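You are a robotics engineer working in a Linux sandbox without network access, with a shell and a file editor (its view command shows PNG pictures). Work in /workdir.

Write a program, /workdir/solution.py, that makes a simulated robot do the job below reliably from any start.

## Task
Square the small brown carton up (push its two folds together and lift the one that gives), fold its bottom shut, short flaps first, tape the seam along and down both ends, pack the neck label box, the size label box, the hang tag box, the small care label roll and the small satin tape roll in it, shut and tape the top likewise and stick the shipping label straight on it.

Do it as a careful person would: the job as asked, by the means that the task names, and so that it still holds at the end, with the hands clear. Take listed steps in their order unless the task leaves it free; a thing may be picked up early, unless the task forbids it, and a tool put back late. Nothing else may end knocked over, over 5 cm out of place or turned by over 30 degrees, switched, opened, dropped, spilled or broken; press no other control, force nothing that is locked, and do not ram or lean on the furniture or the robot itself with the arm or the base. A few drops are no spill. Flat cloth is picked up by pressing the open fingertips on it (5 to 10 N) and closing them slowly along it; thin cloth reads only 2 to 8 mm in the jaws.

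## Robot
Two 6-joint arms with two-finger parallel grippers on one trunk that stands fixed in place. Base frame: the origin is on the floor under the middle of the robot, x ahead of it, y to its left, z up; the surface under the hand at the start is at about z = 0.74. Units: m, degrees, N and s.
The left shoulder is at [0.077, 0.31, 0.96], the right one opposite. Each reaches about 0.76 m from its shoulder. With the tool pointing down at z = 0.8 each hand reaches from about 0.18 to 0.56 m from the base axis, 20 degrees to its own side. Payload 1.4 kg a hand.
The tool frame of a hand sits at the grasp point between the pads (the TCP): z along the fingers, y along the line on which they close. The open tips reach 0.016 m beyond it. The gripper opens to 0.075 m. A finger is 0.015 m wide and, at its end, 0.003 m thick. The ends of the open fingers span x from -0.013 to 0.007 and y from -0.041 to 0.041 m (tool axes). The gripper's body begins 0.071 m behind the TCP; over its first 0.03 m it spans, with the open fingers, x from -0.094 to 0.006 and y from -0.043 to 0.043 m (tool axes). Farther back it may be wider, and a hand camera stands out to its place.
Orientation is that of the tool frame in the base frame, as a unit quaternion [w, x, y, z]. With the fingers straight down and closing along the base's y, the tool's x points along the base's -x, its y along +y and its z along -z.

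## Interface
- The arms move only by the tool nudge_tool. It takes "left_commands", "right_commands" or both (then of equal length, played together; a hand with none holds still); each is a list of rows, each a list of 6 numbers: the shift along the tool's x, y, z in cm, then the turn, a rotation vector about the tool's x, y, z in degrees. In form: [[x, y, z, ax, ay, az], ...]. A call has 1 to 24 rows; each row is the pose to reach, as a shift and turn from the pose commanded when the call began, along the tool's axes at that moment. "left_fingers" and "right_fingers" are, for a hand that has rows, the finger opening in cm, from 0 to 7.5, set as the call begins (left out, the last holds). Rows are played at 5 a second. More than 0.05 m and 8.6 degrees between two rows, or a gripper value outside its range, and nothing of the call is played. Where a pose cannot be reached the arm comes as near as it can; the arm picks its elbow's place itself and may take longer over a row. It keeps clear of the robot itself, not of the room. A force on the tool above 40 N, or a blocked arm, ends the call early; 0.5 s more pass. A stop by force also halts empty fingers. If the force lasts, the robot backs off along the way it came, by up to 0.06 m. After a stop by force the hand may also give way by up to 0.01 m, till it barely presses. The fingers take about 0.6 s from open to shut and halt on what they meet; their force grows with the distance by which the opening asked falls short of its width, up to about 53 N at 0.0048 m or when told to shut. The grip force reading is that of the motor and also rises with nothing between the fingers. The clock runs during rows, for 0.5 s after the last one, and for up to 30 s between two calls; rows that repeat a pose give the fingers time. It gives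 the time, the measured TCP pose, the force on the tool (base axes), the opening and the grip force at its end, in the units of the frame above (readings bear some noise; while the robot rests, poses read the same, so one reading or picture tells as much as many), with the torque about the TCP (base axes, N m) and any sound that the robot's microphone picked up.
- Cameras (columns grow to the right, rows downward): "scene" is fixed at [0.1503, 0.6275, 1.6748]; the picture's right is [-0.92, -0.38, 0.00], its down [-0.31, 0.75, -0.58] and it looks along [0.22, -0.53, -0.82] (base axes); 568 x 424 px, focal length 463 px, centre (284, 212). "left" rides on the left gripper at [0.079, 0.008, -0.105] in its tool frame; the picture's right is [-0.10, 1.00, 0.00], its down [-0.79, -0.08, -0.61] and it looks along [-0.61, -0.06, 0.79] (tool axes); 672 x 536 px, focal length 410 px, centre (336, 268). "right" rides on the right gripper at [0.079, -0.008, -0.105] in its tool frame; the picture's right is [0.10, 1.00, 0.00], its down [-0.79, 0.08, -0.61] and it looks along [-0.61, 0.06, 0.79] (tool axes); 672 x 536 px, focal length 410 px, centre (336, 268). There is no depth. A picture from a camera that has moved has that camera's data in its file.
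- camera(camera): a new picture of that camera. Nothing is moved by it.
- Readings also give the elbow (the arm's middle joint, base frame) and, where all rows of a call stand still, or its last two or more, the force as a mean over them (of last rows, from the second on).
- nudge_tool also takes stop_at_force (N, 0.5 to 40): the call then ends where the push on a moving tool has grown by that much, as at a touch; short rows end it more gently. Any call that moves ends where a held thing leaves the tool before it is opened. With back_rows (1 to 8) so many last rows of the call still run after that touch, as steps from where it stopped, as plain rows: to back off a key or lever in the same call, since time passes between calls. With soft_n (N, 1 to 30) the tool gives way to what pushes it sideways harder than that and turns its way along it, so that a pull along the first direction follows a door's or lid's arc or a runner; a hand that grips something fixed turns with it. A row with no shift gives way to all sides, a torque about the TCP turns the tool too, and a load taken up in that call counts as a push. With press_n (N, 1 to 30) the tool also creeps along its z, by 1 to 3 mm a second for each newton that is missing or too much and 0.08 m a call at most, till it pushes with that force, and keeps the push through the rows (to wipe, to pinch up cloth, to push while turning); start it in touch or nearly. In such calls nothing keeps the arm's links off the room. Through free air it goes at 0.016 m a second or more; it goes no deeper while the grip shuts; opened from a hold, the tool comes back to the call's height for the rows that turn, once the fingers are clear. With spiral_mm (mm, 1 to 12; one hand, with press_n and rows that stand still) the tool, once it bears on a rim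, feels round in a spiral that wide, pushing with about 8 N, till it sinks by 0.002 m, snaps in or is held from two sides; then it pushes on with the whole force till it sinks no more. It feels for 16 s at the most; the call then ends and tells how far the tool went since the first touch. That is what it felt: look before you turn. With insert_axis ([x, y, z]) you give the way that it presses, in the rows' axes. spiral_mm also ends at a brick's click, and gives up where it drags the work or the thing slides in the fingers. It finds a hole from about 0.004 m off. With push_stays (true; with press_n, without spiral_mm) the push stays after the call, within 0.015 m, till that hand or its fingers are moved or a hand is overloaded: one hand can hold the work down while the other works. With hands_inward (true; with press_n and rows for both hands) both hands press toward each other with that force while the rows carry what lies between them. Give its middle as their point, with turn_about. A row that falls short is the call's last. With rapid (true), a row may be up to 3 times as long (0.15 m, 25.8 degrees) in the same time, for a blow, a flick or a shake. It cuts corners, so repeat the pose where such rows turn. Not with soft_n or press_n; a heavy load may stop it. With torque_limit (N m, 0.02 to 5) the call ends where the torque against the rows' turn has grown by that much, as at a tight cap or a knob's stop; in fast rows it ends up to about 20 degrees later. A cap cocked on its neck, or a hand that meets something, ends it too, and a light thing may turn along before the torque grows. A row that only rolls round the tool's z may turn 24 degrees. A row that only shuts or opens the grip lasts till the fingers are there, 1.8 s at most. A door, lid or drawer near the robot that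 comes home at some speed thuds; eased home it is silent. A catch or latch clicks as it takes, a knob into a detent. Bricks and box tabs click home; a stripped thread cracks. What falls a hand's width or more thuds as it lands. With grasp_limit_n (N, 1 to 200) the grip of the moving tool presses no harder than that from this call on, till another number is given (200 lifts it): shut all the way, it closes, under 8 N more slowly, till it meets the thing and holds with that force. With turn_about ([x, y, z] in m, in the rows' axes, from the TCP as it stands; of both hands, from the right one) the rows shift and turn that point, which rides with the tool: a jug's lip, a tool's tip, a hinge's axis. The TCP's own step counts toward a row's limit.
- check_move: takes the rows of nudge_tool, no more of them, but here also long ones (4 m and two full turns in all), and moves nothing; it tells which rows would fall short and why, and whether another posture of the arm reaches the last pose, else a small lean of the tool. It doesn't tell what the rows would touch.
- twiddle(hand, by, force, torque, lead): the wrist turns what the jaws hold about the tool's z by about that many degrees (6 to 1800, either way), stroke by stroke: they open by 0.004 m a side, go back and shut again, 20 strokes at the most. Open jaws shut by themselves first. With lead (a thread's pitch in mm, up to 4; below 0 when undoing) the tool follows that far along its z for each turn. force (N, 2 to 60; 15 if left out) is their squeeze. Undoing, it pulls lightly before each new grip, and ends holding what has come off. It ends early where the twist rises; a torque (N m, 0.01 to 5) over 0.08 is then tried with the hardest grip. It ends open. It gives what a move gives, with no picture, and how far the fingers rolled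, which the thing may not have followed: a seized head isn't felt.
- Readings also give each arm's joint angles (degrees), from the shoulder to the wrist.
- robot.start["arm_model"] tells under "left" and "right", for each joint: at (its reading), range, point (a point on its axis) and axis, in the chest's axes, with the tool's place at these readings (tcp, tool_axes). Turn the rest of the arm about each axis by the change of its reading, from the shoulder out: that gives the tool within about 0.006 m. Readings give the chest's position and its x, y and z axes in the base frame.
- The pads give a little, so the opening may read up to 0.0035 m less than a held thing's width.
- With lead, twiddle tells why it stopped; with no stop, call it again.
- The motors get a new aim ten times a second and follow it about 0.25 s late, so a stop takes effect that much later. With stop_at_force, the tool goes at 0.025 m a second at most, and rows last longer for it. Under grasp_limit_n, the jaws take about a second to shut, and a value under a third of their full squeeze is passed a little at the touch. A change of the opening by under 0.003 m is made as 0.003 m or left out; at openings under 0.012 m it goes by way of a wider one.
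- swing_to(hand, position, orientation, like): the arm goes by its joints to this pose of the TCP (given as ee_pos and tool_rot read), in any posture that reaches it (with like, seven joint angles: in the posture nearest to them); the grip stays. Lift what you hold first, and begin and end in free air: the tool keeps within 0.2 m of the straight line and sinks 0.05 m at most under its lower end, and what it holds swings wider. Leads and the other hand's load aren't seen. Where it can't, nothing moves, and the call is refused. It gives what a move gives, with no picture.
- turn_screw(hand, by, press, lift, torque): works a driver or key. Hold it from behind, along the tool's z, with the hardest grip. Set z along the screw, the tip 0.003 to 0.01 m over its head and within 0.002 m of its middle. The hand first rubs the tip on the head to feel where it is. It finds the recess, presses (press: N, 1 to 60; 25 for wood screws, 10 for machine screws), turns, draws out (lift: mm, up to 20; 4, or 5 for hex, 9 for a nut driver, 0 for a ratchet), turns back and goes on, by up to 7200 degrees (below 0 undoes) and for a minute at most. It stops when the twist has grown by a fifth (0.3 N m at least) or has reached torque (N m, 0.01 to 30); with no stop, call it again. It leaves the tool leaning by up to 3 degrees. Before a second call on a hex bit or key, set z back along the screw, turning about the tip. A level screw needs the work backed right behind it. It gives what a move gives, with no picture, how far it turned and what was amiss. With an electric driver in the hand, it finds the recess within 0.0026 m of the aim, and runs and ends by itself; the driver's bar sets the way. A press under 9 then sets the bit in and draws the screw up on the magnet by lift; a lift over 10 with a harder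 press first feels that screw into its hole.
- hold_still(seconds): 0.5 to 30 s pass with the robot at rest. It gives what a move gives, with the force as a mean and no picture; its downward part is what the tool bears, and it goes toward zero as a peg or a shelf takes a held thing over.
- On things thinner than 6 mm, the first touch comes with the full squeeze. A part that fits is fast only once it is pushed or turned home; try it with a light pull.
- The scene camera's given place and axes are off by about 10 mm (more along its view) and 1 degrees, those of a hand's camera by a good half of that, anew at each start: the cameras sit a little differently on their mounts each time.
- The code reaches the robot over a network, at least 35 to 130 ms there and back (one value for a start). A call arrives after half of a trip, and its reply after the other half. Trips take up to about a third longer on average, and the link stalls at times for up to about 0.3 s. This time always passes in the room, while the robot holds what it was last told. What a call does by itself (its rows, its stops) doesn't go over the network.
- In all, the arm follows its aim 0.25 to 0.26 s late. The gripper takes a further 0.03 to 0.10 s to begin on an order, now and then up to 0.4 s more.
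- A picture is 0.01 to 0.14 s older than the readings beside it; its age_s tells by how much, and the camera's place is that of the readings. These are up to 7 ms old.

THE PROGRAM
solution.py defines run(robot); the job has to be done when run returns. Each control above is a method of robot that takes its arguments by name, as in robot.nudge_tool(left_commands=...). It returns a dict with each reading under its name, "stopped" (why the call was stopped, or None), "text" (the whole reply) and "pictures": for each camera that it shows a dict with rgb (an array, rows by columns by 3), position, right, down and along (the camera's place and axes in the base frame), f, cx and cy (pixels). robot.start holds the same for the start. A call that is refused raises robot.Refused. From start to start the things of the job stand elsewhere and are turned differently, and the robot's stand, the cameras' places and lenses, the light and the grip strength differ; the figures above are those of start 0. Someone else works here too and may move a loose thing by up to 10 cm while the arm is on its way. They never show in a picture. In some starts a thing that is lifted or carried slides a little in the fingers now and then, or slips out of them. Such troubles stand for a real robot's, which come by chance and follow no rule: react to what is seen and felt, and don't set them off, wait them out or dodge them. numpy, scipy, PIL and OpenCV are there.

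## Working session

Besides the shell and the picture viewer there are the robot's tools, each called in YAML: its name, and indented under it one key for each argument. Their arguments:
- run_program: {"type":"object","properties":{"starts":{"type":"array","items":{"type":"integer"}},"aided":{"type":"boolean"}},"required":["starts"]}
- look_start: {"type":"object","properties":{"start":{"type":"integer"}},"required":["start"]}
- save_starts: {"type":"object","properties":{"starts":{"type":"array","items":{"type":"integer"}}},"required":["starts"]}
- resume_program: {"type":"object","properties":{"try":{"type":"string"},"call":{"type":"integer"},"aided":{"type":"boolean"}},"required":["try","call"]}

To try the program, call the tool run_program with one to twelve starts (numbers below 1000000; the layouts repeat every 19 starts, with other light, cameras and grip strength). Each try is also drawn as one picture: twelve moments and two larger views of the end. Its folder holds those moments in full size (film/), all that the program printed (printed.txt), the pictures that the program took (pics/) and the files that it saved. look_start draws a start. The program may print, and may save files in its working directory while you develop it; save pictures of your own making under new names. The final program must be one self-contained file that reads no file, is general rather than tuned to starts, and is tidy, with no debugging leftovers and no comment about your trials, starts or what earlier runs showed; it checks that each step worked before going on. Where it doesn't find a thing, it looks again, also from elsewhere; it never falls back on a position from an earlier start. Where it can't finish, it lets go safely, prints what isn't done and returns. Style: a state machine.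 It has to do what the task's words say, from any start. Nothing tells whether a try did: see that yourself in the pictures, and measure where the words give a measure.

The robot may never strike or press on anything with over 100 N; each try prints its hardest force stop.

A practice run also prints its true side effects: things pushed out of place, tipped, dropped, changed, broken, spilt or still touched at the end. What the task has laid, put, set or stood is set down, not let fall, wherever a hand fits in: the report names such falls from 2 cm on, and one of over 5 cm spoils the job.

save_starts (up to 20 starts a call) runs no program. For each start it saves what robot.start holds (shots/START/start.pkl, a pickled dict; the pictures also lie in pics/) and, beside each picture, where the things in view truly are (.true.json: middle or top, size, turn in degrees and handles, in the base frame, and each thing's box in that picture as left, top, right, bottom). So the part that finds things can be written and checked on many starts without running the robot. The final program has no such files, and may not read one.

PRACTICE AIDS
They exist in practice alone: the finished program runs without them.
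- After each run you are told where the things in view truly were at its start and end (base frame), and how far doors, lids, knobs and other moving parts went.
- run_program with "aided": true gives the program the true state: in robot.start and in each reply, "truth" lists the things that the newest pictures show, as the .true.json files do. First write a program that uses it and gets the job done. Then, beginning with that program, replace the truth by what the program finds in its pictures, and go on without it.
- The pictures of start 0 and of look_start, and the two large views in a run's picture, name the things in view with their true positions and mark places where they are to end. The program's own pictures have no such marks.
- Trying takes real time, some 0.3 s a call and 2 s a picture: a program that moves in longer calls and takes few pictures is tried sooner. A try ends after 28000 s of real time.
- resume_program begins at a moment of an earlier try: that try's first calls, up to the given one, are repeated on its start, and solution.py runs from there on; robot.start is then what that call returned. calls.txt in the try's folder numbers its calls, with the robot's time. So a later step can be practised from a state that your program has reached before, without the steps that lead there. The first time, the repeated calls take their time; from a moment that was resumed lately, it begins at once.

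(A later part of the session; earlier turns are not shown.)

run_program:
  starts: [1,2,10,12,14,15,17,18]
  aided: true

```text
start 1: the program ran to its end; ended at 83 s after 58 calls; force stops 0; side effects: none; picture: runs/076_start1/film.png
truly, at the start (base frame, m): small brown carton middle [0.26, -0.195, 0.742], turned -116.0 degrees; neck label box middle [0.318, 0.024, 0.757], turned 42.0 degrees; small brown carton inside top [0.219, -0.175, 0.818], turned -116.0 degrees; size label box middle [0.423, 0.1, 0.755], turned 9.0 degrees; hang tag box middle [0.432, -0.31, 0.758], turned -178.0 degrees; small care label roll middle [0.555, -0.107, 0.756], turned -15.0 degrees; small satin tape roll middle [0.511, -0.24, 0.756], turned -67.0 degrees; shipping label middle [0.194, -0.531, 0.815], turned -156.0 degrees; small brown carton back top flap middle [0.275, -0.368, 0.751], turned to 0.0 degrees (shut 90.0, open 0.0); small brown carton back wall middle [0.195, -0.33, 0.751], turned to 178.0 degrees (shut 90.0, open 0.0); label feeder middle [0.208, -0.561, 0.777], turned -156.0 degrees; small brown carton left bottom flap middle [0.198, -0.126, 0.748], turned to 0.0 degrees (shut 90.0, open 0.0); small brown carton left wall middle [0.275, -0.163, 0.748], turned to 2.0 degrees (shut 90.0, open 0.0); small brown carton front bottom flap middle [0.18, -0.156, 0.742], turned to 0.0 degrees (shut 90.0, open 0.0); small brown carton front top flap middle [0.34, -0.233, 0.742], turned to 0.0 degrees (shut 90.0, open 0.0); small brown carton back bottom flap middle [0.115, -0.291, 0.751], turned to 0.0 degrees (shut 90.0, open 0.0)
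truly, at the end (base frame, m): neck label box middle [0.318, 0.024, 0.757], turned 42.0 degrees; small brown carton inside top [0.219, -0.175, 0.818], turned -116.0 degrees; size label box middle [0.423, 0.1, 0.755], turned 9.0 degrees; hang tag box middle [0.432, -0.31, 0.758], turned -178.0 degrees; small care label roll middle [0.555, -0.107, 0.756], turned -15.0 degrees; small satin tape roll middle [0.511, -0.24, 0.756], turned -67.0 degrees; shipping label middle [0.194, -0.531, 0.815], turned -156.0 degrees; small brown carton back wall middle [0.195, -0.33, 0.751], turned to 178.0 degrees (shut 90.0, open 0.0); small brown carton back top flap middle [0.275, -0.368, 0.751], turned to 0.0 degrees (shut 90.0, open 0.0); small brown carton front top flap middle [0.34, -0.233, 0.742], turned to 0.0 degrees (shut 90.0, open 0.0); small brown carton back bottom flap middle [0.115, -0.291, 0.751], turned to 0.0 degrees (shut 90.0, open 0.0); small brown carton left wall middle [0.275, -0.163, 0.748], turned to 2.0 degrees (shut 90.0, open 0.0); small brown carton left top flap middle [0.351, -0.2, 0.748], turned to 0.0 degrees (shut 90.0, open 0.0); small brown carton front bottom flap middle [0.18, -0.156, 0.742], turned to 0.0 degrees (shut 90.0, open 0.0); small brown carton left bottom flap middle [0.198, -0.126, 0.748], turned to 0.0 degrees (shut 90.0, open 0.0); label feeder middle [0.208, -0.561, 0.777], turned -156.0 degrees
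truly, parts that move: small brown carton back top flap turns from 90 (shut) to 0 (open) degrees: 0 at the start, 0 to 0 on the way, 0 at the end; small brown carton back wall turns from 90 (shut) to 0 (open) degrees: 178 at the start, 178 to 178 on the way, 178 at the end; small brown carton left bottom flap turns from 90 (shut) to 0 (open) degrees: 0 at the start, 0 to 0 on the way, 0 at the end; small brown carton left wall turns from 90 (shut) to 0 (open) degrees: 2 at the start, 2 to 2 on the way, 2 at the end; small brown carton front bottom flap turns from 90 (shut) to 0 (open) degrees: 0 at the start, 0 to 0 on the way, 0 at the end; small brown carton front top flap turns from 90 (shut) to 0 (open) degrees: 0 at the start, 0 to 0 on the way, 0 at the end; small brown carton back bottom flap turns from 90 (shut) to 0 (open) degrees: 0 at the start, 0 to 0 on the way, 0 at the end; small brown carton left top flap turns from 90 (shut) to 0 (open) degrees: 0 at the start, 0 to 0 on the way, 0 at the end
end 1 clear_space 0

start 2: the program ran to its end; ended at 86 s after 61 calls; force stops 0; side effects: none; picture: runs/076_start2/film.png
truly, at the start (base frame, m): small brown carton middle [0.458, 0.011, 0.742], turned -100.0 degrees; neck label box middle [0.515, 0.242, 0.757], turned 44.0 degrees; small brown carton inside top [0.414, 0.019, 0.818], turned -100.0 degrees; size label box middle [0.348, 0.349, 0.755], turned -109.0 degrees; hang tag box middle [0.474, 0.443, 0.758], turned 141.0 degrees; small care label roll middle [0.388, 0.227, 0.756], turned -144.0 degrees; small satin tape roll middle [0.627, 0.275, 0.756], turned -70.0 degrees; shipping label middle [0.703, -0.262, 0.815], turned -77.0 degrees; small brown carton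 back bottom flap middle [0.344, -0.12, 0.751], turned to 0.0 degrees (shut 90.0, open 0.0); small brown carton front bottom flap middle [0.37, 0.027, 0.742], turned to 0.0 degrees (shut 90.0, open 0.0); small brown carton left bottom flap middle [0.38, 0.061, 0.748], turned to 0.0 degrees (shut 90.0, open 0.0); small brown carton back wall middle [0.431, -0.136, 0.751], turned to 178.0 degrees (shut 90.0, open 0.0); small brown carton left wall middle [0.464, 0.046, 0.748], turned to 2.0 degrees (shut 90.0, open 0.0); small brown carton back top flap middle [0.519, -0.152, 0.751], turned to 0.0 degrees (shut 90.0, open 0.0); small brown carton front top flap middle [0.545, -0.004, 0.742], turned to 0.0 degrees (shut 90.0, open 0.0); small brown carton left top flap middle [0.547, 0.031, 0.748], turned to 0.0 degrees (shut 90.0, open 0.0)
truly, at the end (base frame, m): neck label box middle [0.515, 0.242, 0.757], turned 44.0 degrees; small brown carton inside top [0.414, 0.019, 0.818], turned -100.0 degrees; size label box middle [0.348, 0.349, 0.755], turned -109.0 degrees; hang tag box middle [0.474, 0.443, 0.758], turned 141.0 degrees; small care label roll middle [0.388, 0.227, 0.756], turned -144.0 degrees; small satin tape roll middle [0.627, 0.275, 0.756], turned -70.0 degrees; shipping label middle [0.703, -0.262, 0.815], turned -77.0 degrees; small brown carton back top flap middle [0.519, -0.152, 0.751], turned to 0.0 degrees (shut 90.0, open 0.0); small brown carton back wall middle [0.431, -0.136, 0.751], turned to 178.0 degrees (shut 90.0, open 0.0); small brown carton back bottom flap middle [0.344, -0.12, 0.751], turned to 0.0 degrees (shut 90.0, open 0.0); small brown carton front top flap middle [0.545, -0.004, 0.742], turned to 0.0 degrees (shut 90.0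, open 0.0); small brown carton left top flap middle [0.547, 0.031, 0.748], turned to 0.0 degrees (shut 90.0, open 0.0); small brown carton left wall middle [0.464, 0.046, 0.748], turned to 2.0 degrees (shut 90.0, open 0.0); small brown carton front bottom flap middle [0.37, 0.027, 0.742], turned to 0.0 degrees (shut 90.0, open 0.0); label feeder middle [0.735, -0.255, 0.777], turned -77.0 degrees; small brown carton left bottom flap middle [0.38, 0.061, 0.748], turned to 0.0 degrees (shut 90.0, open 0.0)
truly, parts that move: small brown carton back bottom flap turns from 90 (shut) to 0 (open) degrees: 0 at the start, 0 to 0 on the way, 0 at the end; small brown carton front bottom flap turns from 90 (shut) to 0 (open) degrees: 0 at the start, 0 to 0 on the way, 0 at the end; small brown carton left bottom flap turns from 90 (shut) to 0 (open) degrees: 0 at the start, 0 to 0 on the way, 0 at the end; small brown carton back wall turns from 90 (shut) to 0 (open) degrees: 178 at the start, 178 to 178 on the way, 178 at the end; small brown carton left wall turns from 90 (shut) to 0 (open) degrees: 2 at the start, 2 to 2 on the way, 2 at the end; small brown carton back top flap turns from 90 (shut) to 0 (open) degrees: 0 at the start, 0 to 0 on the way, 0 at the end; small brown carton front top flap turns from 90 (shut) to 0 (open) degrees: 0 at the start, 0 to 0 on the way, 0 at the end; small brown carton left top flap turns from 90 (shut) to 0 (open) degrees: 0 at the start, 0 to 0 on the way, 0 at the end
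end 1 clear_space 0

start 10: the program ran to its end; ended at 86 s after 48 calls; force stops 0; side effects: none; picture: runs/076_start10/film.png
truly, at the start (base frame, m): small brown carton middle [0.367, -0.033, 0.742], turned -82.0 degrees; neck label box middle [0.343, 0.209, 0.757], turned 81.0 degrees; small brown carton inside top [0.323, -0.04, 0.818], turned -82.0 degrees; size label box middle [0.221, 0.184, 0.755], turned -72.0 degrees; hang tag box middle [0.524, 0.115, 0.758], turned -171.0 degrees; small satin tape roll middle [0.487, 0.372, 0.756], turned 29.0 degrees; shipping label middle [0.597, -0.297, 0.815], turned -93.0 degrees; small brown carton left bottom flap middle [0.278, -0.011, 0.748], turned to 0.0 degrees (shut 90.0, open 0.0); small brown carton front bottom flap middle [0.279, -0.046, 0.742], turned to 0.0 degrees (shut 90.0, open 0.0); small brown carton left wall middle [0.362, 0.002, 0.748], turned to 2.0 degrees (shut 90.0, open 0.0); small brown carton back bottom flap middle [0.301, -0.194, 0.751], turned to 0.0 degrees (shut 90.0, open 0.0); small brown carton back wall middle [0.388, -0.181, 0.751], turned to 178.0 degrees (shut 90.0, open 0.0); small brown carton left top flap middle [0.446, 0.014, 0.748], turned to 0.0 degrees (shut 90.0, open 0.0); small brown carton right bottom flap middle [0.31, -0.228, 0.744], turned to -0.0 degrees (shut 90.0, open 0.0); small brown carton front top flap middle [0.455, -0.02, 0.742], turned to 0.0 degrees (shut 90.0, open 0.0); small brown carton right wall middle [0.394, -0.216, 0.744], turned to 2.0 degrees (shut 90.0, open 0.0)
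truly, at the end (base frame, m): neck label box middle [0.343, 0.209, 0.757], turned 81.0 degrees; small brown carton inside top [0.323, -0.04, 0.818], turned -82.0 degrees; size label box middle [0.221, 0.184, 0.755], turned -72.0 degrees; hang tag box middle [0.524, 0.115, 0.758], turned -171.0 degrees; small care label roll middle [0.288, 0.385, 0.756], turned -104.0 degrees; small satin tape roll middle [0.487, 0.372, 0.756], turned 29.0 degrees; shipping label middle [0.597, -0.297, 0.815], turned -93.0 degrees; small brown carton back bottom flap middle [0.301, -0.194, 0.751], turned to 0.0 degrees (shut 90.0, open 0.0); small brown carton front bottom flap middle [0.279, -0.046, 0.742], turned to 0.0 degrees (shut 90.0, open 0.0); small brown carton right bottom flap middle [0.31, -0.228, 0.744], turned to -0.0 degrees (shut 90.0, open 0.0); small brown carton back wall middle [0.388, -0.181, 0.751], turned to 178.0 degrees (shut 90.0, open 0.0); small brown carton left bottom flap middle [0.278, -0.011, 0.748], turned to 0.0 degrees (shut 90.0, open 0.0); small brown carton right wall middle [0.394, -0.216, 0.744], turned to 2.0 degrees (shut 90.0, open 0.0); small brown carton left wall middle [0.362, 0.002, 0.748], turned to 2.0 degrees (shut 90.0, open 0.0); small brown carton back top flap middle [0.476, -0.168, 0.751], turned to 0.0 degrees (shut 90.0, open 0.0); small brown carton front top flap middle [0.455, -0.02, 0.742], turned to 0.0 degrees (shut 90.0, open 0.0)
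truly, parts that move: small brown carton left bottom flap turns from 90 (shut) to 0 (open) degrees: 0 at the start, 0 to 0 on the way, 0 at the end; small brown carton front bottom flap turns from 90 (shut) to 0 (open) degrees: 0 at the start, 0 to 0 on the way, 0 at the end; small brown carton left wall turns from 90 (shut) to 0 (open) degrees: 2 at the start, 2 to 2 on the way, 2 at the end; small brown carton back bottom flap turns from 90 (shut) to 0 (open) degrees: 0 at the start, 0 to 0 on the way, 0 at the end; small brown carton back wall turns from 90 (shut) to 0 (open) degrees: 178 at the start, 178 to 178 on the way, 178 at the end; small brown carton left top flap turns from 90 (shut) to 0 (open) degrees: 0 at the start, 0 to 0 on the way, 0 at the end; small brown carton right bottom flap turns from 90 (shut) to 0 (open) degrees: -0 at the start, -0 to -0 on the way, -0 at the end; small brown carton front top flap turns from 90 (shut) to 0 (open) degrees: 0 at the start, 0 to 0 on the way, 0 at the end
end 1 clear_space 0

start 12: the program ran to its end; ended at 86 s after 57 calls; force stops 0; side effects: none; picture: runs/076_start12/film.png
truly, at the start (base frame, m): small brown carton middle [0.323, 0.005, 0.742], turned -71.0 degrees; neck label box middle [0.346, 0.199, 0.757], turned 178.0 degrees; small brown carton inside top [0.281, -0.01, 0.818], turned -71.0 degrees; size label box middle [0.284, 0.325, 0.755], turned 1.0 degrees; hang tag box middle [0.265, 0.418, 0.758], turned 157.0 degrees; small care label roll middle [0.53, 0.146, 0.756], turned 29.0 degrees; small satin tape roll middle [0.44, 0.352, 0.756], turned -160.0 degrees; shipping label middle [0.514, -0.287, 0.815], turned -72.0 degrees; small brown carton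 left bottom flap middle [0.231, 0.01, 0.748], turned to 0.0 degrees (shut 90.0, open 0.0); small brown carton front bottom flap middle [0.239, -0.024, 0.742], turned to 0.0 degrees (shut 90.0, open 0.0); small brown carton left wall middle [0.311, 0.038, 0.748], turned to 2.0 degrees (shut 90.0, open 0.0); small brown carton back bottom flap middle [0.289, -0.166, 0.751], turned to 0.0 degrees (shut 90.0, open 0.0); small brown carton back wall middle [0.373, -0.136, 0.751], turned to 178.0 degrees (shut 90.0, open 0.0); small brown carton left top flap middle [0.391, 0.067, 0.748], turned to 0.0 degrees (shut 90.0, open 0.0); small brown carton front top flap middle [0.407, 0.035, 0.742], turned to 0.0 degrees (shut 90.0, open 0.0); small brown carton back top flap middle [0.456, -0.107, 0.751], turned to 0.0 degrees (shut 90.0, open 0.0)
truly, at the end (base frame, m): small brown carton middle [0.323, 0.005, 0.742], turned -71.0 degrees; neck label box middle [0.346, 0.199, 0.757], turned 178.0 degrees; small brown carton inside top [0.281, -0.01, 0.818], turned -71.0 degrees; size label box middle [0.284, 0.325, 0.755], turned 1.0 degrees; hang tag box middle [0.265, 0.418, 0.758], turned 157.0 degrees; small care label roll middle [0.53, 0.146, 0.756], turned 29.0 degrees; small satin tape roll middle [0.44, 0.352, 0.756], turned -160.0 degrees; shipping label middle [0.514, -0.287, 0.815], turned -72.0 degrees; small brown carton left top flap middle [0.391, 0.067, 0.748], turned to 0.0 degrees (shut 90.0, open 0.0); small brown carton front top flap middle [0.407, 0.035, 0.742], turned to 0.0 degrees (shut 90.0, open 0.0); small brown carton left wall middle [0.311, 0.038, 0.748], turned to 2.0 degrees (shut 90.0, open 0.0); leaflet middle [0.697, 0.051, 0.873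], turned -95.0 degrees; small brown carton back bottom flap middle [0.289, -0.166, 0.751], turned to 0.0 degrees (shut 90.0, open 0.0); small brown carton back wall middle [0.373, -0.136, 0.751], turned to 178.0 degrees (shut 90.0, open 0.0); small brown carton back top flap middle [0.456, -0.107, 0.751], turned to 0.0 degrees (shut 90.0, open 0.0); small brown carton front bottom flap middle [0.239, -0.024, 0.742], turned to 0.0 degrees (shut 90.0, open 0.0)
truly, parts that move: small brown carton left bottom flap turns from 90 (shut) to 0 (open) degrees: 0 at the start, 0 to 0 on the way, 0 at the end; small brown carton front bottom flap turns from 90 (shut) to 0 (open) degrees: 0 at the start, 0 to 0 on the way, 0 at the end; small brown carton left wall turns from 90 (shut) to 0 (open) degrees: 2 at the start, 2 to 2 on the way, 2 at the end; small brown carton back bottom flap turns from 90 (shut) to 0 (open) degrees: 0 at the start, 0 to 0 on the way, 0 at the end; small brown carton back wall turns from 90 (shut) to 0 (open) degrees: 178 at the start, 178 to 178 on the way, 178 at the end; small brown carton left top flap turns from 90 (shut) to 0 (open) degrees: 0 at the start, 0 to 0 on the way, 0 at the end; small brown carton front top flap turns from 90 (shut) to 0 (open) degrees: 0 at the start, 0 to 0 on the way, 0 at the end; small brown carton back top flap turns from 90 (shut) to 0 (open) degrees: 0 at the start, 0 to 0 on the way, 0 at the end
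end 1 clear_space 0

start 14: the program ran to its end; ended at 93 s after 61 calls; force stops 0; side effects: none; picture: runs/076_start14/film.png
truly, at the start (base frame, m): small brown carton middle [0.399, 0.006, 0.742], turned -87.0 degrees; neck label box middle [0.381, 0.353, 0.757], turned 173.0 degrees; small brown carton inside top [0.355, 0.003, 0.818], turned -87.0 degrees; size label box middle [0.625, 0.164, 0.755], turned -144.0 degrees; hang tag box middle [0.655, 0.045, 0.758], turned 31.0 degrees; small care label roll middle [0.618, 0.35, 0.756], turned -60.0 degrees; small satin tape roll middle [0.444, 0.221, 0.756], turned -117.0 degrees; shipping label middle [0.671, -0.231, 0.815], turned -107.0 degrees; small brown carton back bottom flap middle [0.319, -0.149, 0.751], turned to 0.0 degrees (shut 90.0, open 0.0); small brown carton front bottom flap middle [0.311, 0.001, 0.742], turned to 0.0 degrees (shut 90.0, open 0.0); small brown carton left bottom flap middle [0.313, 0.036, 0.748], turned to 0.0 degrees (shut 90.0, open 0.0); small brown carton back wall middle [0.407, -0.144, 0.751], turned to 178.0 degrees (shut 90.0, open 0.0); small brown carton left wall middle [0.398, 0.041, 0.748], turned to 2.0 degrees (shut 90.0, open 0.0); small brown carton back top flap middle [0.496, -0.139, 0.751], turned to 0.0 degrees (shut 90.0, open 0.0); small brown carton front top flap middle [0.488, 0.01, 0.742], turned to 0.0 degrees (shut 90.0, open 0.0); small brown carton left top flap middle [0.482, 0.045, 0.748], turned to 0.0 degrees (shut 90.0, open 0.0)
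truly, at the end (base frame, m): small brown carton middle [0.399, 0.006, 0.742], turned -87.0 degrees; neck label box middle [0.381, 0.353, 0.757], turned 173.0 degrees; small brown carton inside top [0.355, 0.003, 0.818], turned -87.0 degrees; size label box middle [0.625, 0.164, 0.755], turned -144.0 degrees; hang tag box middle [0.655, 0.045, 0.758], turned 31.0 degrees; small care label roll middle [0.618, 0.35, 0.756], turned -60.0 degrees; small satin tape roll middle [0.444, 0.221, 0.756], turned -117.0 degrees; shipping label middle [0.671, -0.231, 0.815], turned -107.0 degrees; small brown carton left bottom flap middle [0.313, 0.036, 0.748], turned to 0.0 degrees (shut 90.0, open 0.0); small brown carton front bottom flap middle [0.311, 0.001, 0.742], turned to 0.0 degrees (shut 90.0, open 0.0); small brown carton left wall middle [0.398, 0.041, 0.748], turned to 2.0 degrees (shut 90.0, open 0.0); small brown carton back bottom flap middle [0.319, -0.149, 0.751], turned to 0.0 degrees (shut 90.0, open 0.0); small brown carton left top flap middle [0.482, 0.045, 0.748], turned to 0.0 degrees (shut 90.0, open 0.0); small brown carton back wall middle [0.407, -0.144, 0.751], turned to 178.0 degrees (shut 90.0, open 0.0); small brown carton front top flap middle [0.488, 0.01, 0.742], turned to 0.0 degrees (shut 90.0, open 0.0); small brown carton back top flap middle [0.496, -0.139, 0.751], turned to 0.0 degrees (shut 90.0, open 0.0)
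truly, parts that move: small brown carton back bottom flap turns from 90 (shut) to 0 (open) degrees: 0 at the start, 0 to 0 on the way, 0 at the end; small brown carton front bottom flap turns from 90 (shut) to 0 (open) degrees: 0 at the start, 0 to 0 on the way, 0 at the end; small brown carton left bottom flap turns from 90 (shut) to 0 (open) degrees: 0 at the start, 0 to 0 on the way, 0 at the end; small brown carton back wall turns from 90 (shut) to 0 (open) degrees: 178 at the start, 178 to 178 on the way, 178 at the end; small brown carton left wall turns from 90 (shut) to 0 (open) degrees: 2 at the start, 2 to 2 on the way, 2 at the end; small brown carton back top flap turns from 90 (shut) to 0 (open) degrees: 0 at the start, 0 to 0 on the way, 0 at the end; small brown carton front top flap turns from 90 (shut) to 0 (open) degrees: 0 at the start, 0 to 0 on the way, 0 at the end; small brown carton left top flap turns from 90 (shut) to 0 (open) degrees: 0 at the start, 0 to 0 on the way, 0 at the end
end 1 clear_space 0

start 15: the program ran to its end; ended at 83 s after 49 calls; force stops 0; side effects: none; picture: runs/076_start15/film.png
truly, at the start (base frame, m): small brown carton middle [0.461, 0.053, 0.742], turned -103.0 degrees; neck label box middle [0.448, 0.319, 0.757], turned -94.0 degrees; small brown carton inside top [0.417, 0.063, 0.818], turned -103.0 degrees; size label box middle [0.476, 0.48, 0.755], turned 13.0 degrees; hang tag box middle [0.326, 0.325, 0.758], turned -5.0 degrees; small care label roll middle [0.556, 0.227, 0.756], turned -81.0 degrees; small satin tape roll middle [0.567, 0.353, 0.756], turned -72.0 degrees; shipping label middle [0.673, -0.211, 0.815], turned -105.0 degrees; small brown carton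 back bottom flap middle [0.34, -0.073, 0.751], turned to 0.0 degrees (shut 90.0, open 0.0); small brown carton front bottom flap middle [0.374, 0.073, 0.742], turned to 0.0 degrees (shut 90.0, open 0.0); small brown carton left bottom flap middle [0.386, 0.106, 0.748], turned to 0.0 degrees (shut 90.0, open 0.0); small brown carton back wall middle [0.427, -0.093, 0.751], turned to 178.0 degrees (shut 90.0, open 0.0); small brown carton right wall middle [0.419, -0.128, 0.744], turned to 2.0 degrees (shut 90.0, open 0.0); small brown carton left wall middle [0.469, 0.087, 0.748], turned to 2.0 degrees (shut 90.0, open 0.0); small brown carton back top flap middle [0.513, -0.113, 0.751], turned to 0.0 degrees (shut 90.0, open 0.0); small brown carton front top flap middle [0.547, 0.033, 0.742], turned to 0.0 degrees (shut 90.0, open 0.0)
truly, at the end (base frame, m): small brown carton middle [0.461, 0.053, 0.742], turned -103.0 degrees; neck label box middle [0.448, 0.319, 0.757], turned -94.0 degrees; small brown carton inside top [0.417, 0.063, 0.818], turned -103.0 degrees; size label box middle [0.476, 0.48, 0.755], turned 13.0 degrees; hang tag box middle [0.326, 0.325, 0.758], turned -5.0 degrees; small care label roll middle [0.556, 0.227, 0.756], turned -81.0 degrees; small satin tape roll middle [0.567, 0.353, 0.756], turned -72.0 degrees; shipping label middle [0.673, -0.211, 0.815], turned -105.0 degrees; small brown carton back bottom flap middle [0.34, -0.073, 0.751], turned to 0.0 degrees (shut 90.0, open 0.0); small brown carton front bottom flap middle [0.374, 0.073, 0.742], turned to 0.0 degrees (shut 90.0, open 0.0); small brown carton back wall middle [0.427, -0.093, 0.751], turned to 178.0 degrees (shut 90.0, open 0.0); small brown carton left bottom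 flap middle [0.386, 0.106, 0.748], turned to 0.0 degrees (shut 90.0, open 0.0); small brown carton left wall middle [0.469, 0.087, 0.748], turned to 2.0 degrees (shut 90.0, open 0.0); small brown carton right wall middle [0.419, -0.128, 0.744], turned to 2.0 degrees (shut 90.0, open 0.0); small brown carton back top flap middle [0.513, -0.113, 0.751], turned to 0.0 degrees (shut 90.0, open 0.0); small brown carton front top flap middle [0.547, 0.033, 0.742], turned to 0.0 degrees (shut 90.0, open 0.0)
truly, parts that move: small brown carton back bottom flap turns from 90 (shut) to 0 (open) degrees: 0 at the start, 0 to 0 on the way, 0 at the end; small brown carton front bottom flap turns from 90 (shut) to 0 (open) degrees: 0 at the start, 0 to 0 on the way, 0 at the end; small brown carton left bottom flap turns from 90 (shut) to 0 (open) degrees: 0 at the start, 0 to 0 on the way, 0 at the end; small brown carton back wall turns from 90 (shut) to 0 (open) degrees: 178 at the start, 178 to 178 on the way, 178 at the end; small brown carton right wall turns from 90 (shut) to 0 (open) degrees: 2 at the start, 2 to 2 on the way, 2 at the end; small brown carton left wall turns from 90 (shut) to 0 (open) degrees: 2 at the start, 2 to 2 on the way, 2 at the end; small brown carton back top flap turns from 90 (shut) to 0 (open) degrees: 0 at the start, 0 to 0 on the way, 0 at the end; small brown carton front top flap turns from 90 (shut) to 0 (open) degrees: 0 at the start, 0 to 0 on the way, 0 at the end
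end 1 clear_space 0

start 17: the program ran to its end; ended at 120 s after 108 calls; force stops 0; side effects: none; picture: runs/076_start17/film.png
truly, at the start (base frame, m): small brown carton middle [0.385, 0.005, 0.742], turned -64.0 degrees; neck label box middle [0.358, 0.337, 0.757], turned -123.0 degrees; small brown carton inside top [0.345, -0.015, 0.818], turned -64.0 degrees; size label box middle [0.224, 0.212, 0.755], turned -110.0 degrees; hang tag box middle [0.329, 0.198, 0.758], turned -53.0 degrees; small care label roll middle [0.574, 0.1, 0.756], turned -126.0 degrees; small satin tape roll middle [0.436, 0.224, 0.756], turned -14.0 degrees; shipping label middle [0.522, -0.364, 0.815], turned -112.0 degrees; small brown carton left bottom flap middle [0.294, -0.001, 0.748], turned to 0.0 degrees (shut 90.0, open 0.0); small brown carton front bottom flap middle [0.305, -0.034, 0.742], turned to 0.0 degrees (shut 90.0, open 0.0); small brown carton left wall middle [0.37, 0.036, 0.748], turned to 2.0 degrees (shut 90.0, open 0.0); small brown carton left top flap middle [0.446, 0.074, 0.748], turned to 0.0 degrees (shut 90.0, open 0.0); small brown carton back bottom flap middle [0.371, -0.169, 0.751], turned to 0.0 degrees (shut 90.0, open 0.0); small brown carton front top flap middle [0.465, 0.044, 0.742], turned to 0.0 degrees (shut 90.0, open 0.0); small brown carton right bottom flap middle [0.39, -0.199, 0.744], turned to -0.0 degrees (shut 90.0, open 0.0); small brown carton back wall middle [0.451, -0.13, 0.751], turned to 178.0 degrees (shut 90.0, open 0.0)
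truly, at the end (base frame, m): small brown carton middle [0.385, 0.005, 0.742], turned -64.0 degrees; neck label box middle [0.358, 0.337, 0.757], turned -123.0 degrees; small brown carton inside top [0.345, -0.015, 0.818], turned -64.0 degrees; size label box middle [0.224, 0.212, 0.755], turned -110.0 degrees; hang tag box middle [0.329, 0.198, 0.758], turned -53.0 degrees; small care label roll middle [0.574, 0.1, 0.756], turned -126.0 degrees; small satin tape roll middle [0.436, 0.224, 0.756], turned -14.0 degrees; shipping label middle [0.522, -0.364, 0.815], turned -112.0 degrees; label feeder middle [0.553, -0.376, 0.777], turned -112.0 degrees; small brown carton right wall middle [0.467, -0.162, 0.744], turned to 2.0 degrees (shut 90.0, open 0.0); small brown carton right top flap middle [0.543, -0.124, 0.744], turned to -0.0 degrees (shut 90.0, open 0.0); small brown carton back wall middle [0.451, -0.13, 0.751], turned to 178.0 degrees (shut 90.0, open 0.0); small brown carton right bottom flap middle [0.39, -0.199, 0.744], turned to -0.0 degrees (shut 90.0, open 0.0); small brown carton back top flap middle [0.531, -0.091, 0.751], turned to 0.0 degrees (shut 90.0, open 0.0); small brown carton back bottom flap middle [0.371, -0.169, 0.751], turned to 0.0 degrees (shut 90.0, open 0.0); leaflet middle [0.748, 0.036, 0.873], turned -84.0 degrees
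truly, parts that move: small brown carton left bottom flap turns from 90 (shut) to 0 (open) degrees: 0 at the start, 0 to 0 on the way, 0 at the end; small brown carton front bottom flap turns from 90 (shut) to 0 (open) degrees: 0 at the start, 0 to 0 on the way, 0 at the end; small brown carton left wall turns from 90 (shut) to 0 (open) degrees: 2 at the start, 2 to 2 on the way, 2 at the end; small brown carton left top flap turns from 90 (shut) to 0 (open) degrees: 0 at the start, 0 to 0 on the way, 0 at the end; small brown carton back bottom flap turns from 90 (shut) to 0 (open) degrees: 0 at the start, 0 to 0 on the way, 0 at the end; small brown carton front top flap turns from 90 (shut) to 0 (open) degrees: 0 at the start, 0 to 0 on the way, 0 at the end; small brown carton right bottom flap turns from 90 (shut) to 0 (open) degrees: -0 at the start, -0 to -0 on the way, -0 at the end; small brown carton back wall turns from 90 (shut) to 0 (open) degrees: 178 at the start, 178 to 178 on the way, 178 at the end
end 1 clear_space 0

start 18: the program ran to its end; ended at 86 s after 57 calls; force stops 0; side effects: none; picture: runs/076_start18/film.png
truly, at the start (base frame, m): small brown carton middle [0.331, 0.002, 0.742], turned -96.0 degrees; neck label box middle [0.385, 0.38, 0.757], turned 164.0 degrees; small brown carton inside top [0.286, 0.006, 0.818], turned -96.0 degrees; size label box middle [0.411, 0.23, 0.755], turned 143.0 degrees; hang tag box middle [0.237, 0.204, 0.758], turned -70.0 degrees; small care label roll middle [0.559, 0.418, 0.756], turned -103.0 degrees; small satin tape roll middle [0.525, 0.324, 0.756], turned 172.0 degrees; shipping label middle [0.507, -0.265, 0.815], turned -68.0 degrees; small brown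 carton left bottom flap middle [0.25, 0.046, 0.748], turned to 0.0 degrees (shut 90.0, open 0.0); small brown carton front bottom flap middle [0.242, 0.011, 0.742], turned to 0.0 degrees (shut 90.0, open 0.0); small brown carton left wall middle [0.335, 0.036, 0.748], turned to 2.0 degrees (shut 90.0, open 0.0); small brown carton back bottom flap middle [0.226, -0.138, 0.751], turned to 0.0 degrees (shut 90.0, open 0.0); small brown carton back wall middle [0.315, -0.148, 0.751], turned to 178.0 degrees (shut 90.0, open 0.0); small brown carton left top flap middle [0.419, 0.027, 0.748], turned to 0.0 degrees (shut 90.0, open 0.0); small brown carton front top flap middle [0.419, -0.008, 0.742], turned to 0.0 degrees (shut 90.0, open 0.0); small brown carton right bottom flap middle [0.226, -0.173, 0.744], turned to -0.0 degrees (shut 90.0, open 0.0)
truly, at the end (base frame, m): small brown carton middle [0.331, 0.002, 0.742], turned -96.0 degrees; neck label box middle [0.385, 0.38, 0.757], turned 164.0 degrees; small brown carton inside top [0.286, 0.006, 0.818], turned -96.0 degrees; size label box middle [0.411, 0.23, 0.755], turned 143.0 degrees; hang tag box middle [0.237, 0.204, 0.758], turned -70.0 degrees; small care label roll middle [0.559, 0.418, 0.756], turned -103.0 degrees; small satin tape roll middle [0.525, 0.324, 0.756], turned 172.0 degrees; shipping label middle [0.507, -0.265, 0.815], turned -68.0 degrees; small brown carton right wall middle [0.311, -0.183, 0.744], turned to 2.0 degrees (shut 90.0, open 0.0); small brown carton back wall middle [0.315, -0.148, 0.751], turned to 178.0 degrees (shut 90.0, open 0.0); small brown carton right bottom flap middle [0.226, -0.173, 0.744], turned to -0.0 degrees (shut 90.0, open 0.0); small brown carton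 right top flap middle [0.395, -0.192, 0.744], turned to -0.0 degrees (shut 90.0, open 0.0); small brown carton back bottom flap middle [0.226, -0.138, 0.751], turned to 0.0 degrees (shut 90.0, open 0.0); small brown carton back top flap middle [0.403, -0.157, 0.751], turned to 0.0 degrees (shut 90.0, open 0.0); red tape gun middle [0.428, -0.456, 0.769], turned 10.0 degrees; label feeder middle [0.537, -0.253, 0.777], turned -68.0 degrees
truly, parts that move: small brown carton left bottom flap turns from 90 (shut) to 0 (open) degrees: 0 at the start, 0 to 0 on the way, 0 at the end; small brown carton front bottom flap turns from 90 (shut) to 0 (open) degrees: 0 at the start, 0 to 0 on the way, 0 at the end; small brown carton left wall turns from 90 (shut) to 0 (open) degrees: 2 at the start, 2 to 2 on the way, 2 at the end; small brown carton back bottom flap turns from 90 (shut) to 0 (open) degrees: 0 at the start, 0 to 0 on the way, 0 at the end; small brown carton back wall turns from 90 (shut) to 0 (open) degrees: 178 at the start, 178 to 178 on the way, 178 at the end; small brown carton left top flap turns from 90 (shut) to 0 (open) degrees: 0 at the start, 0 to 0 on the way, 0 at the end; small brown carton front top flap turns from 90 (shut) to 0 (open) degrees: 0 at the start, 0 to 0 on the way, 0 at the end; small brown carton right bottom flap turns from 90 (shut) to 0 (open) degrees: -0 at the start, -0 to -0 on the way, -0 at the end
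end 1 clear_space 0
```

```bash
cd /workdir && for k in 1 2 10 12 14 15 17 18; do cp runs/076_start$k/scene.pkl tmp/scene$k.pkl; echo "== $k"; grep -E "find|fit|LAYOUT|PRINT|calibrated" runs/076_start$k/log.txt | cut -c1-190; done
```

```text
== 1
 58    83 calibrated carton (263,-192) -25.6 lying w2 n0 f0 r0 l0 None [-0.4  0.7  0.5 -0.2  0.  -3.1] [-0.  -0.2  0.3 -2.2 -0.1  0.9]
 58    83     find q0.90 board (509,-371) -42.2 |  [ov0]
 58    83     find q0.78 tape gun (-12,-623) -58.1 |  [ov1]
 58    83     find q0.84 shipping label (198,-531) -65.4 | err (-4,-0) z815 -1 tilt 0 [ov2]
 58    83     find q0.93 neck label box (320,27) 42.5 | err (-2,-3) z757 -1 tilt 0 [ov3]
 58    83     find q0.78 size label box (423,107) 9.1 | err (-0,-7) z755 -0 tilt 0 [ov4]
 58    83     find q0.83 hang tag box (436,-306) 2.5 | err (-4,-4) z758 -0 tilt 0 [ov5]
 58    83     find q0.92 satin tape roll (514,-238) 0.0 | err (-3,-2) z756 -67 tilt 0 [ov6]
 58    83     find q0.83 care label roll (561,-102) 0.0 | err (-6,-5) z756 -15 tilt 0 [ov7]
 58    83 LAYOUT (420,-10) -3.0 ly (410,-20) 43.0 in (390,10) 0.0 inve (410,-20) 43.0 up tape gun (75,-700) -11.9
== 2
 61    86 calibrated carton (457,12) -10.2 lying w2 n0 f0 r0 l0 None [-0.2 -0.3  0.3  0.2 -1.1 -0.8] [-0.2  0.4  0.7 -0.9 -0.5  2.8]
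 61    86     find q0.90 board (740,80) -6.0 |  [ov0]
 61    86     find q0.78 tape gun (467,-445) 10.4 |  [ov1]
 61    86     find q0.92 shipping label (704,-263) 12.8 | err (-1,1) z815 0 tilt 0 [ov2]
 61    86     find q0.93 neck label box (515,244) 44.5 | err (0,-2) z757 -0 tilt 0 [ov3]
 61    86     find q0.87 size label box (347,352) 71.0 | err (1,-3) z755 0 tilt 0 [ov4]
 61    86     find q0.86 hang tag box (476,447) -39.9 | err (-2,-4) z758 1 tilt 0 [ov5]
 61    86     find q0.80 satin tape roll (627,276) 0.0 | err (0,-1) z756 -70 tilt 0 [ov6]
 61    86     find q0.88 care label roll (389,229) 0.0 | err (-1,-2) z756 36 tilt 0 [ov7]
 61    86 LAYOUT (440,-10) -3.0 ly (410,0) 43.0 inve (390,10) 0.0 inve (410,-20) 43.0 up tape gun (475,-475) 53.1
== 10
 46    79 calibrated carton (370,-36) 8.3 lying w2 n0 f0 r0 l0 ([0.367, -0.033, 0.742], -82.0) [ 0.2  0.6  0.1 -3.8 -0.7  3.7] [-0.7 -0.4  0.8  0.6 -2.   0.8]
 46    79     find q0.73 board (652,102) -2.4 |  [ov0]
 46    79     find q0.87 tape gun (356,-529) -0.1 |  [ov1]
 46    79     find q0.92 shipping label (601,-301) -3.0 | err (0,2) z815 0 tilt 0 [ov2]
 46    79     find q0.94 neck label box (348,210) 80.6 | err (-3,-4) z757 1 tilt 0 [ov3]
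 46    79     find q0.79 size label box (224,184) -72.4 | err (-1,-4) z755 1 tilt 0 [ov4]
 46    79     find q0.85 hang tag box (530,114) 10.0 | err (-4,-1) z758 -1 tilt 0 [ov5]
 46    79     find q0.83 satin tape roll (496,374) 0.0 |  [ov6]
 46    79     find q0.70 care label roll (294,387) 0.0 |  [ov7]
 48    86     find q0.86 care label roll (290,386) 0.0 | err (-1,-4) z756 76 tilt 0 [ov8]
 48    86 LAYOUT (420,-10) -3.0 ly (410,20) 43.0 inv (390,10) 0.0 inve (410,-20) 43.0 up tape gun (350,-525) 38.2
== 12
 55    78 calibrated carton (318,7) 20.0 lying w2 n0 f0 r0 l0 ([0.323, 0.005, 0.742], -71.0) [ 0.9  0.6 -0.1 -1.3  2.3 -1.4] [ 0.2  0.4 -0.1  1.6 -0.6 -3.3]
 55    78     find q0.74 board (601,62) -4.1 |  [ov0]
 55    78     find q0.85 tape gun (448,-454) 7.8 |  [ov1]
 55    78     find q0.94 shipping label (512,-287) 17.7 | err (2,5) z815 1 tilt 0 [ov2]
 55    78     find q0.87 neck label box (341,200) -2.3 | err (-2,1) z757 1 tilt 0 [ov3]
 55    78     find q0.86 size label box (280,327) 1.3 | err (-6,-1) z755 1 tilt 0 [ov4]
 55    78     find q0.78 hang tag box (264,423) -22.6 | err (-11,-4) z758 1 tilt 0 [ov5]
 55    78     find q0.83 satin tape roll (439,356) 0.0 | err (-9,-0) z756 21 tilt 0 [ov6]
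 55    78     find q0.69 care label roll (526,148) 0.0 | err (-3,3) z756 30 tilt 0 [ov7]
 57    86     find q0.78 care label roll (529,148) 0.0 | err (-6,3) z756 30 tilt 0 [ov8]
 57    86 LAYOUT (400,70) 5.0 lyin (410,0) 43.0 inve (370,10) 0.0 inve (410,-20) 43.0 up tape gun (425,-500) 47.3
== 14
 61    93 calibrated carton (402,8) 3.2 lying w2 n0 f0 r0 l0 ([0.399, 0.006, 0.742], -87.0) [ 0.1  0.5  0.2 -1.8  1.3  1.2] [-0.1  0.3  0.2 -0.9 -0.5  1.2]
 61    93     find q0.92 board (784,97) -2.0 |  [ov0]
 61    93     find q0.79 tape gun (561,-455) 20.5 |  [ov1]
 61    93     find q0.81 shipping label (674,-230) -17.1 | err (1,2) z815 0 tilt 0 [ov2]
 61    93     find q0.93 neck label box (382,359) -6.4 | err (1,-4) z757 -0 tilt 0 [ov3]
 61    93     find q0.90 size label box (630,169) 35.7 | err (-2,-2) z755 1 tilt 0 [ov4]
 61    93     find q0.89 hang tag box (660,49) 30.6 | err (-2,-2) z758 1 tilt 0 [ov5]
 61    93     find q0.88 satin tape roll (445,225) 0.0 | err (1,-3) z756 63 tilt 0 [ov6]
 61    93     find q0.89 care label roll (622,359) 0.0 | err (-3,-6) z756 -60 tilt 0 [ov7]
 61    93 LAYOUT (440,-10) -3.0 ly (410,0) 43.0 inve (390,10) 0.0 inve (410,-20) 51.0 up tape gun (525,-475) 55.4
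== 15
 47    76 calibrated carton (455,56) -12.9 lying w2 n0 f0 r0 l0 ([0.461, 0.053, 0.742], -103.0) [-0.1 -0.3  1.1  0.3 -0.1  1.8] [-0.2  0.3 -0.3  1.6 -1.7  4.7]
 47    76     find q0.96 board (680,82) 13.8 |  [ov0]
 47    76     find q0.89 tape gun (539,-412) -12.8 |  [ov1]
 47    76     find q0.89 shipping label (667,-210) -15.3 | err (0,3) z815 0 tilt 0 [ov2]
 47    76     find q0.93 neck label box (441,324) -94.2 | err (1,-2) z757 0 tilt 0 [ov3]
 47    76     find q0.70 size label box (470,485) 14.3 | err (-1,-3) z755 -1 tilt 0 [ov4]
 49    83     find q0.85 size label box (469,486) 13.5 | err (0,-3) z755 -0 tilt 0 [ov5]
 49    83     find q0.86 hang tag box (318,329) -4.5 | err (1,-1) z758 -0 tilt 0 [ov6]
 49    83     find q0.92 satin tape roll (561,358) 0.0 | err (-0,-2) z756 -72 tilt 0 [ov7]
 49    83     find q0.88 care label roll (549,231) 0.0 | err (0,-1) z756 -81 tilt 0 [ov8]
 49    83 LAYOUT (420,-10) -3.0 ly (410,0) 43.0 inve (390,10) 0.0 inve (410,-80) 43.0 up tape gun (525,-475) 55.4
== 17
 75    92 calibrated carton (391,6) 26.0 lying w2 n0 f0 r0 l0 ([0.385, 0.005, 0.742], -64.0) [ 0.2 -0.1  0.5 -4.7  0.3  2.2] [-0.7 -0.4  0.4  0.2 -1.7  0.8]
 75    92     find q0.80 board (661,26) 6.1 |  [ov0]
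 75    92     find q0.88 tape gun (403,-580) 15.4 |  [ov1]
 75    92     find q0.57 shipping label (527,-362) -21.7 | err (1,-1) z815 -0 tilt 0 [ov2]
 84   102     find q0.50 shipping label (528,-367) -21.4 | err (0,3) z815 -1 tilt 0 [ov3]
 93   108     find q0.50 shipping label (528,-364) -21.5 | err (-0,0) z815 -1 tilt 0 [ov4]
102   116     find q0.45 shipping label (527,-364) -21.2 | err (1,0) z815 -1 tilt 0 [ov5]
108   120     find q0.75 shipping label (529,-366) -21.6 | err (-1,2) z815 -0 tilt 0 [ov6]
108   120     find q0.94 neck label box (367,339) 57.0 | err (-3,-1) z757 0 tilt 0 [ov7]
108   120     find q0.81 size label box (230,215) 69.1 | err (0,-2) z755 1 tilt 0 [ov8]
108   120     find q0.89 hang tag box (336,200) -54.5 | err (-1,-1) z758 1 tilt 0 [ov9]
108   120     find q0.92 satin tape roll (443,226) 0.0 | err (-1,-1) z756 -14 tilt 0 [ov10]
108   120     find q0.91 care label roll (581,103) 0.0 | err (-0,-2) z756 54 tilt 0 [ov11]
108   120 LAYOUT (420,-10) -3.0 ly (410,20) 43.0 inv (390,10) 0.0 inve (410,-20) 35.0 up tape gun (400,-575) 37.0
== 18
 57    86 calibrated carton (331,2) -6.1 lying w2 n0 f0 r0 l0 ([0.331, 0.002, 0.742], -96.0) [-0.8  1.1 -0.1  1.1 -1.5  2.1] [-0.1  0.2  0.9 -3.6 -0.8 -1.1]
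 57    86     find q0.95 board (625,81) 1.7 |  [ov0]
 57    86     find q0.85 tape gun (428,-455) 10.8 | err (-0,-0) z769 -1 tilt 0 [ov1]
 57    86     find q0.82 shipping label (508,-265) 21.9 | err (-1,-0) z815 0 tilt 0 [ov2]
 57    86     find q0.89 neck label box (383,382) -16.0 | err (3,-2) z757 -0 tilt 0 [ov3]
 57    86     find q0.88 size label box (410,231) -36.5 | err (1,-1) z755 -1 tilt 0 [ov4]
 57    86     find q0.76 hang tag box (236,204) -69.7 | err (2,1) z758 -0 tilt 0 [ov5]
 57    86     find q0.86 satin tape roll (525,326) 0.0 | err (1,-2) z756 -8 tilt 0 [ov6]
 57    86     find q0.89 care label roll (560,421) 0.0 | err (0,-3) z756 77 tilt 0 [ov7]
 57    86 LAYOUT (340,10) -3.0 lyi (410,-20) 43.0 in (350,10) 0.0 inve (410,-20) 43.0 up tape gun (425,-475) 50.4
```

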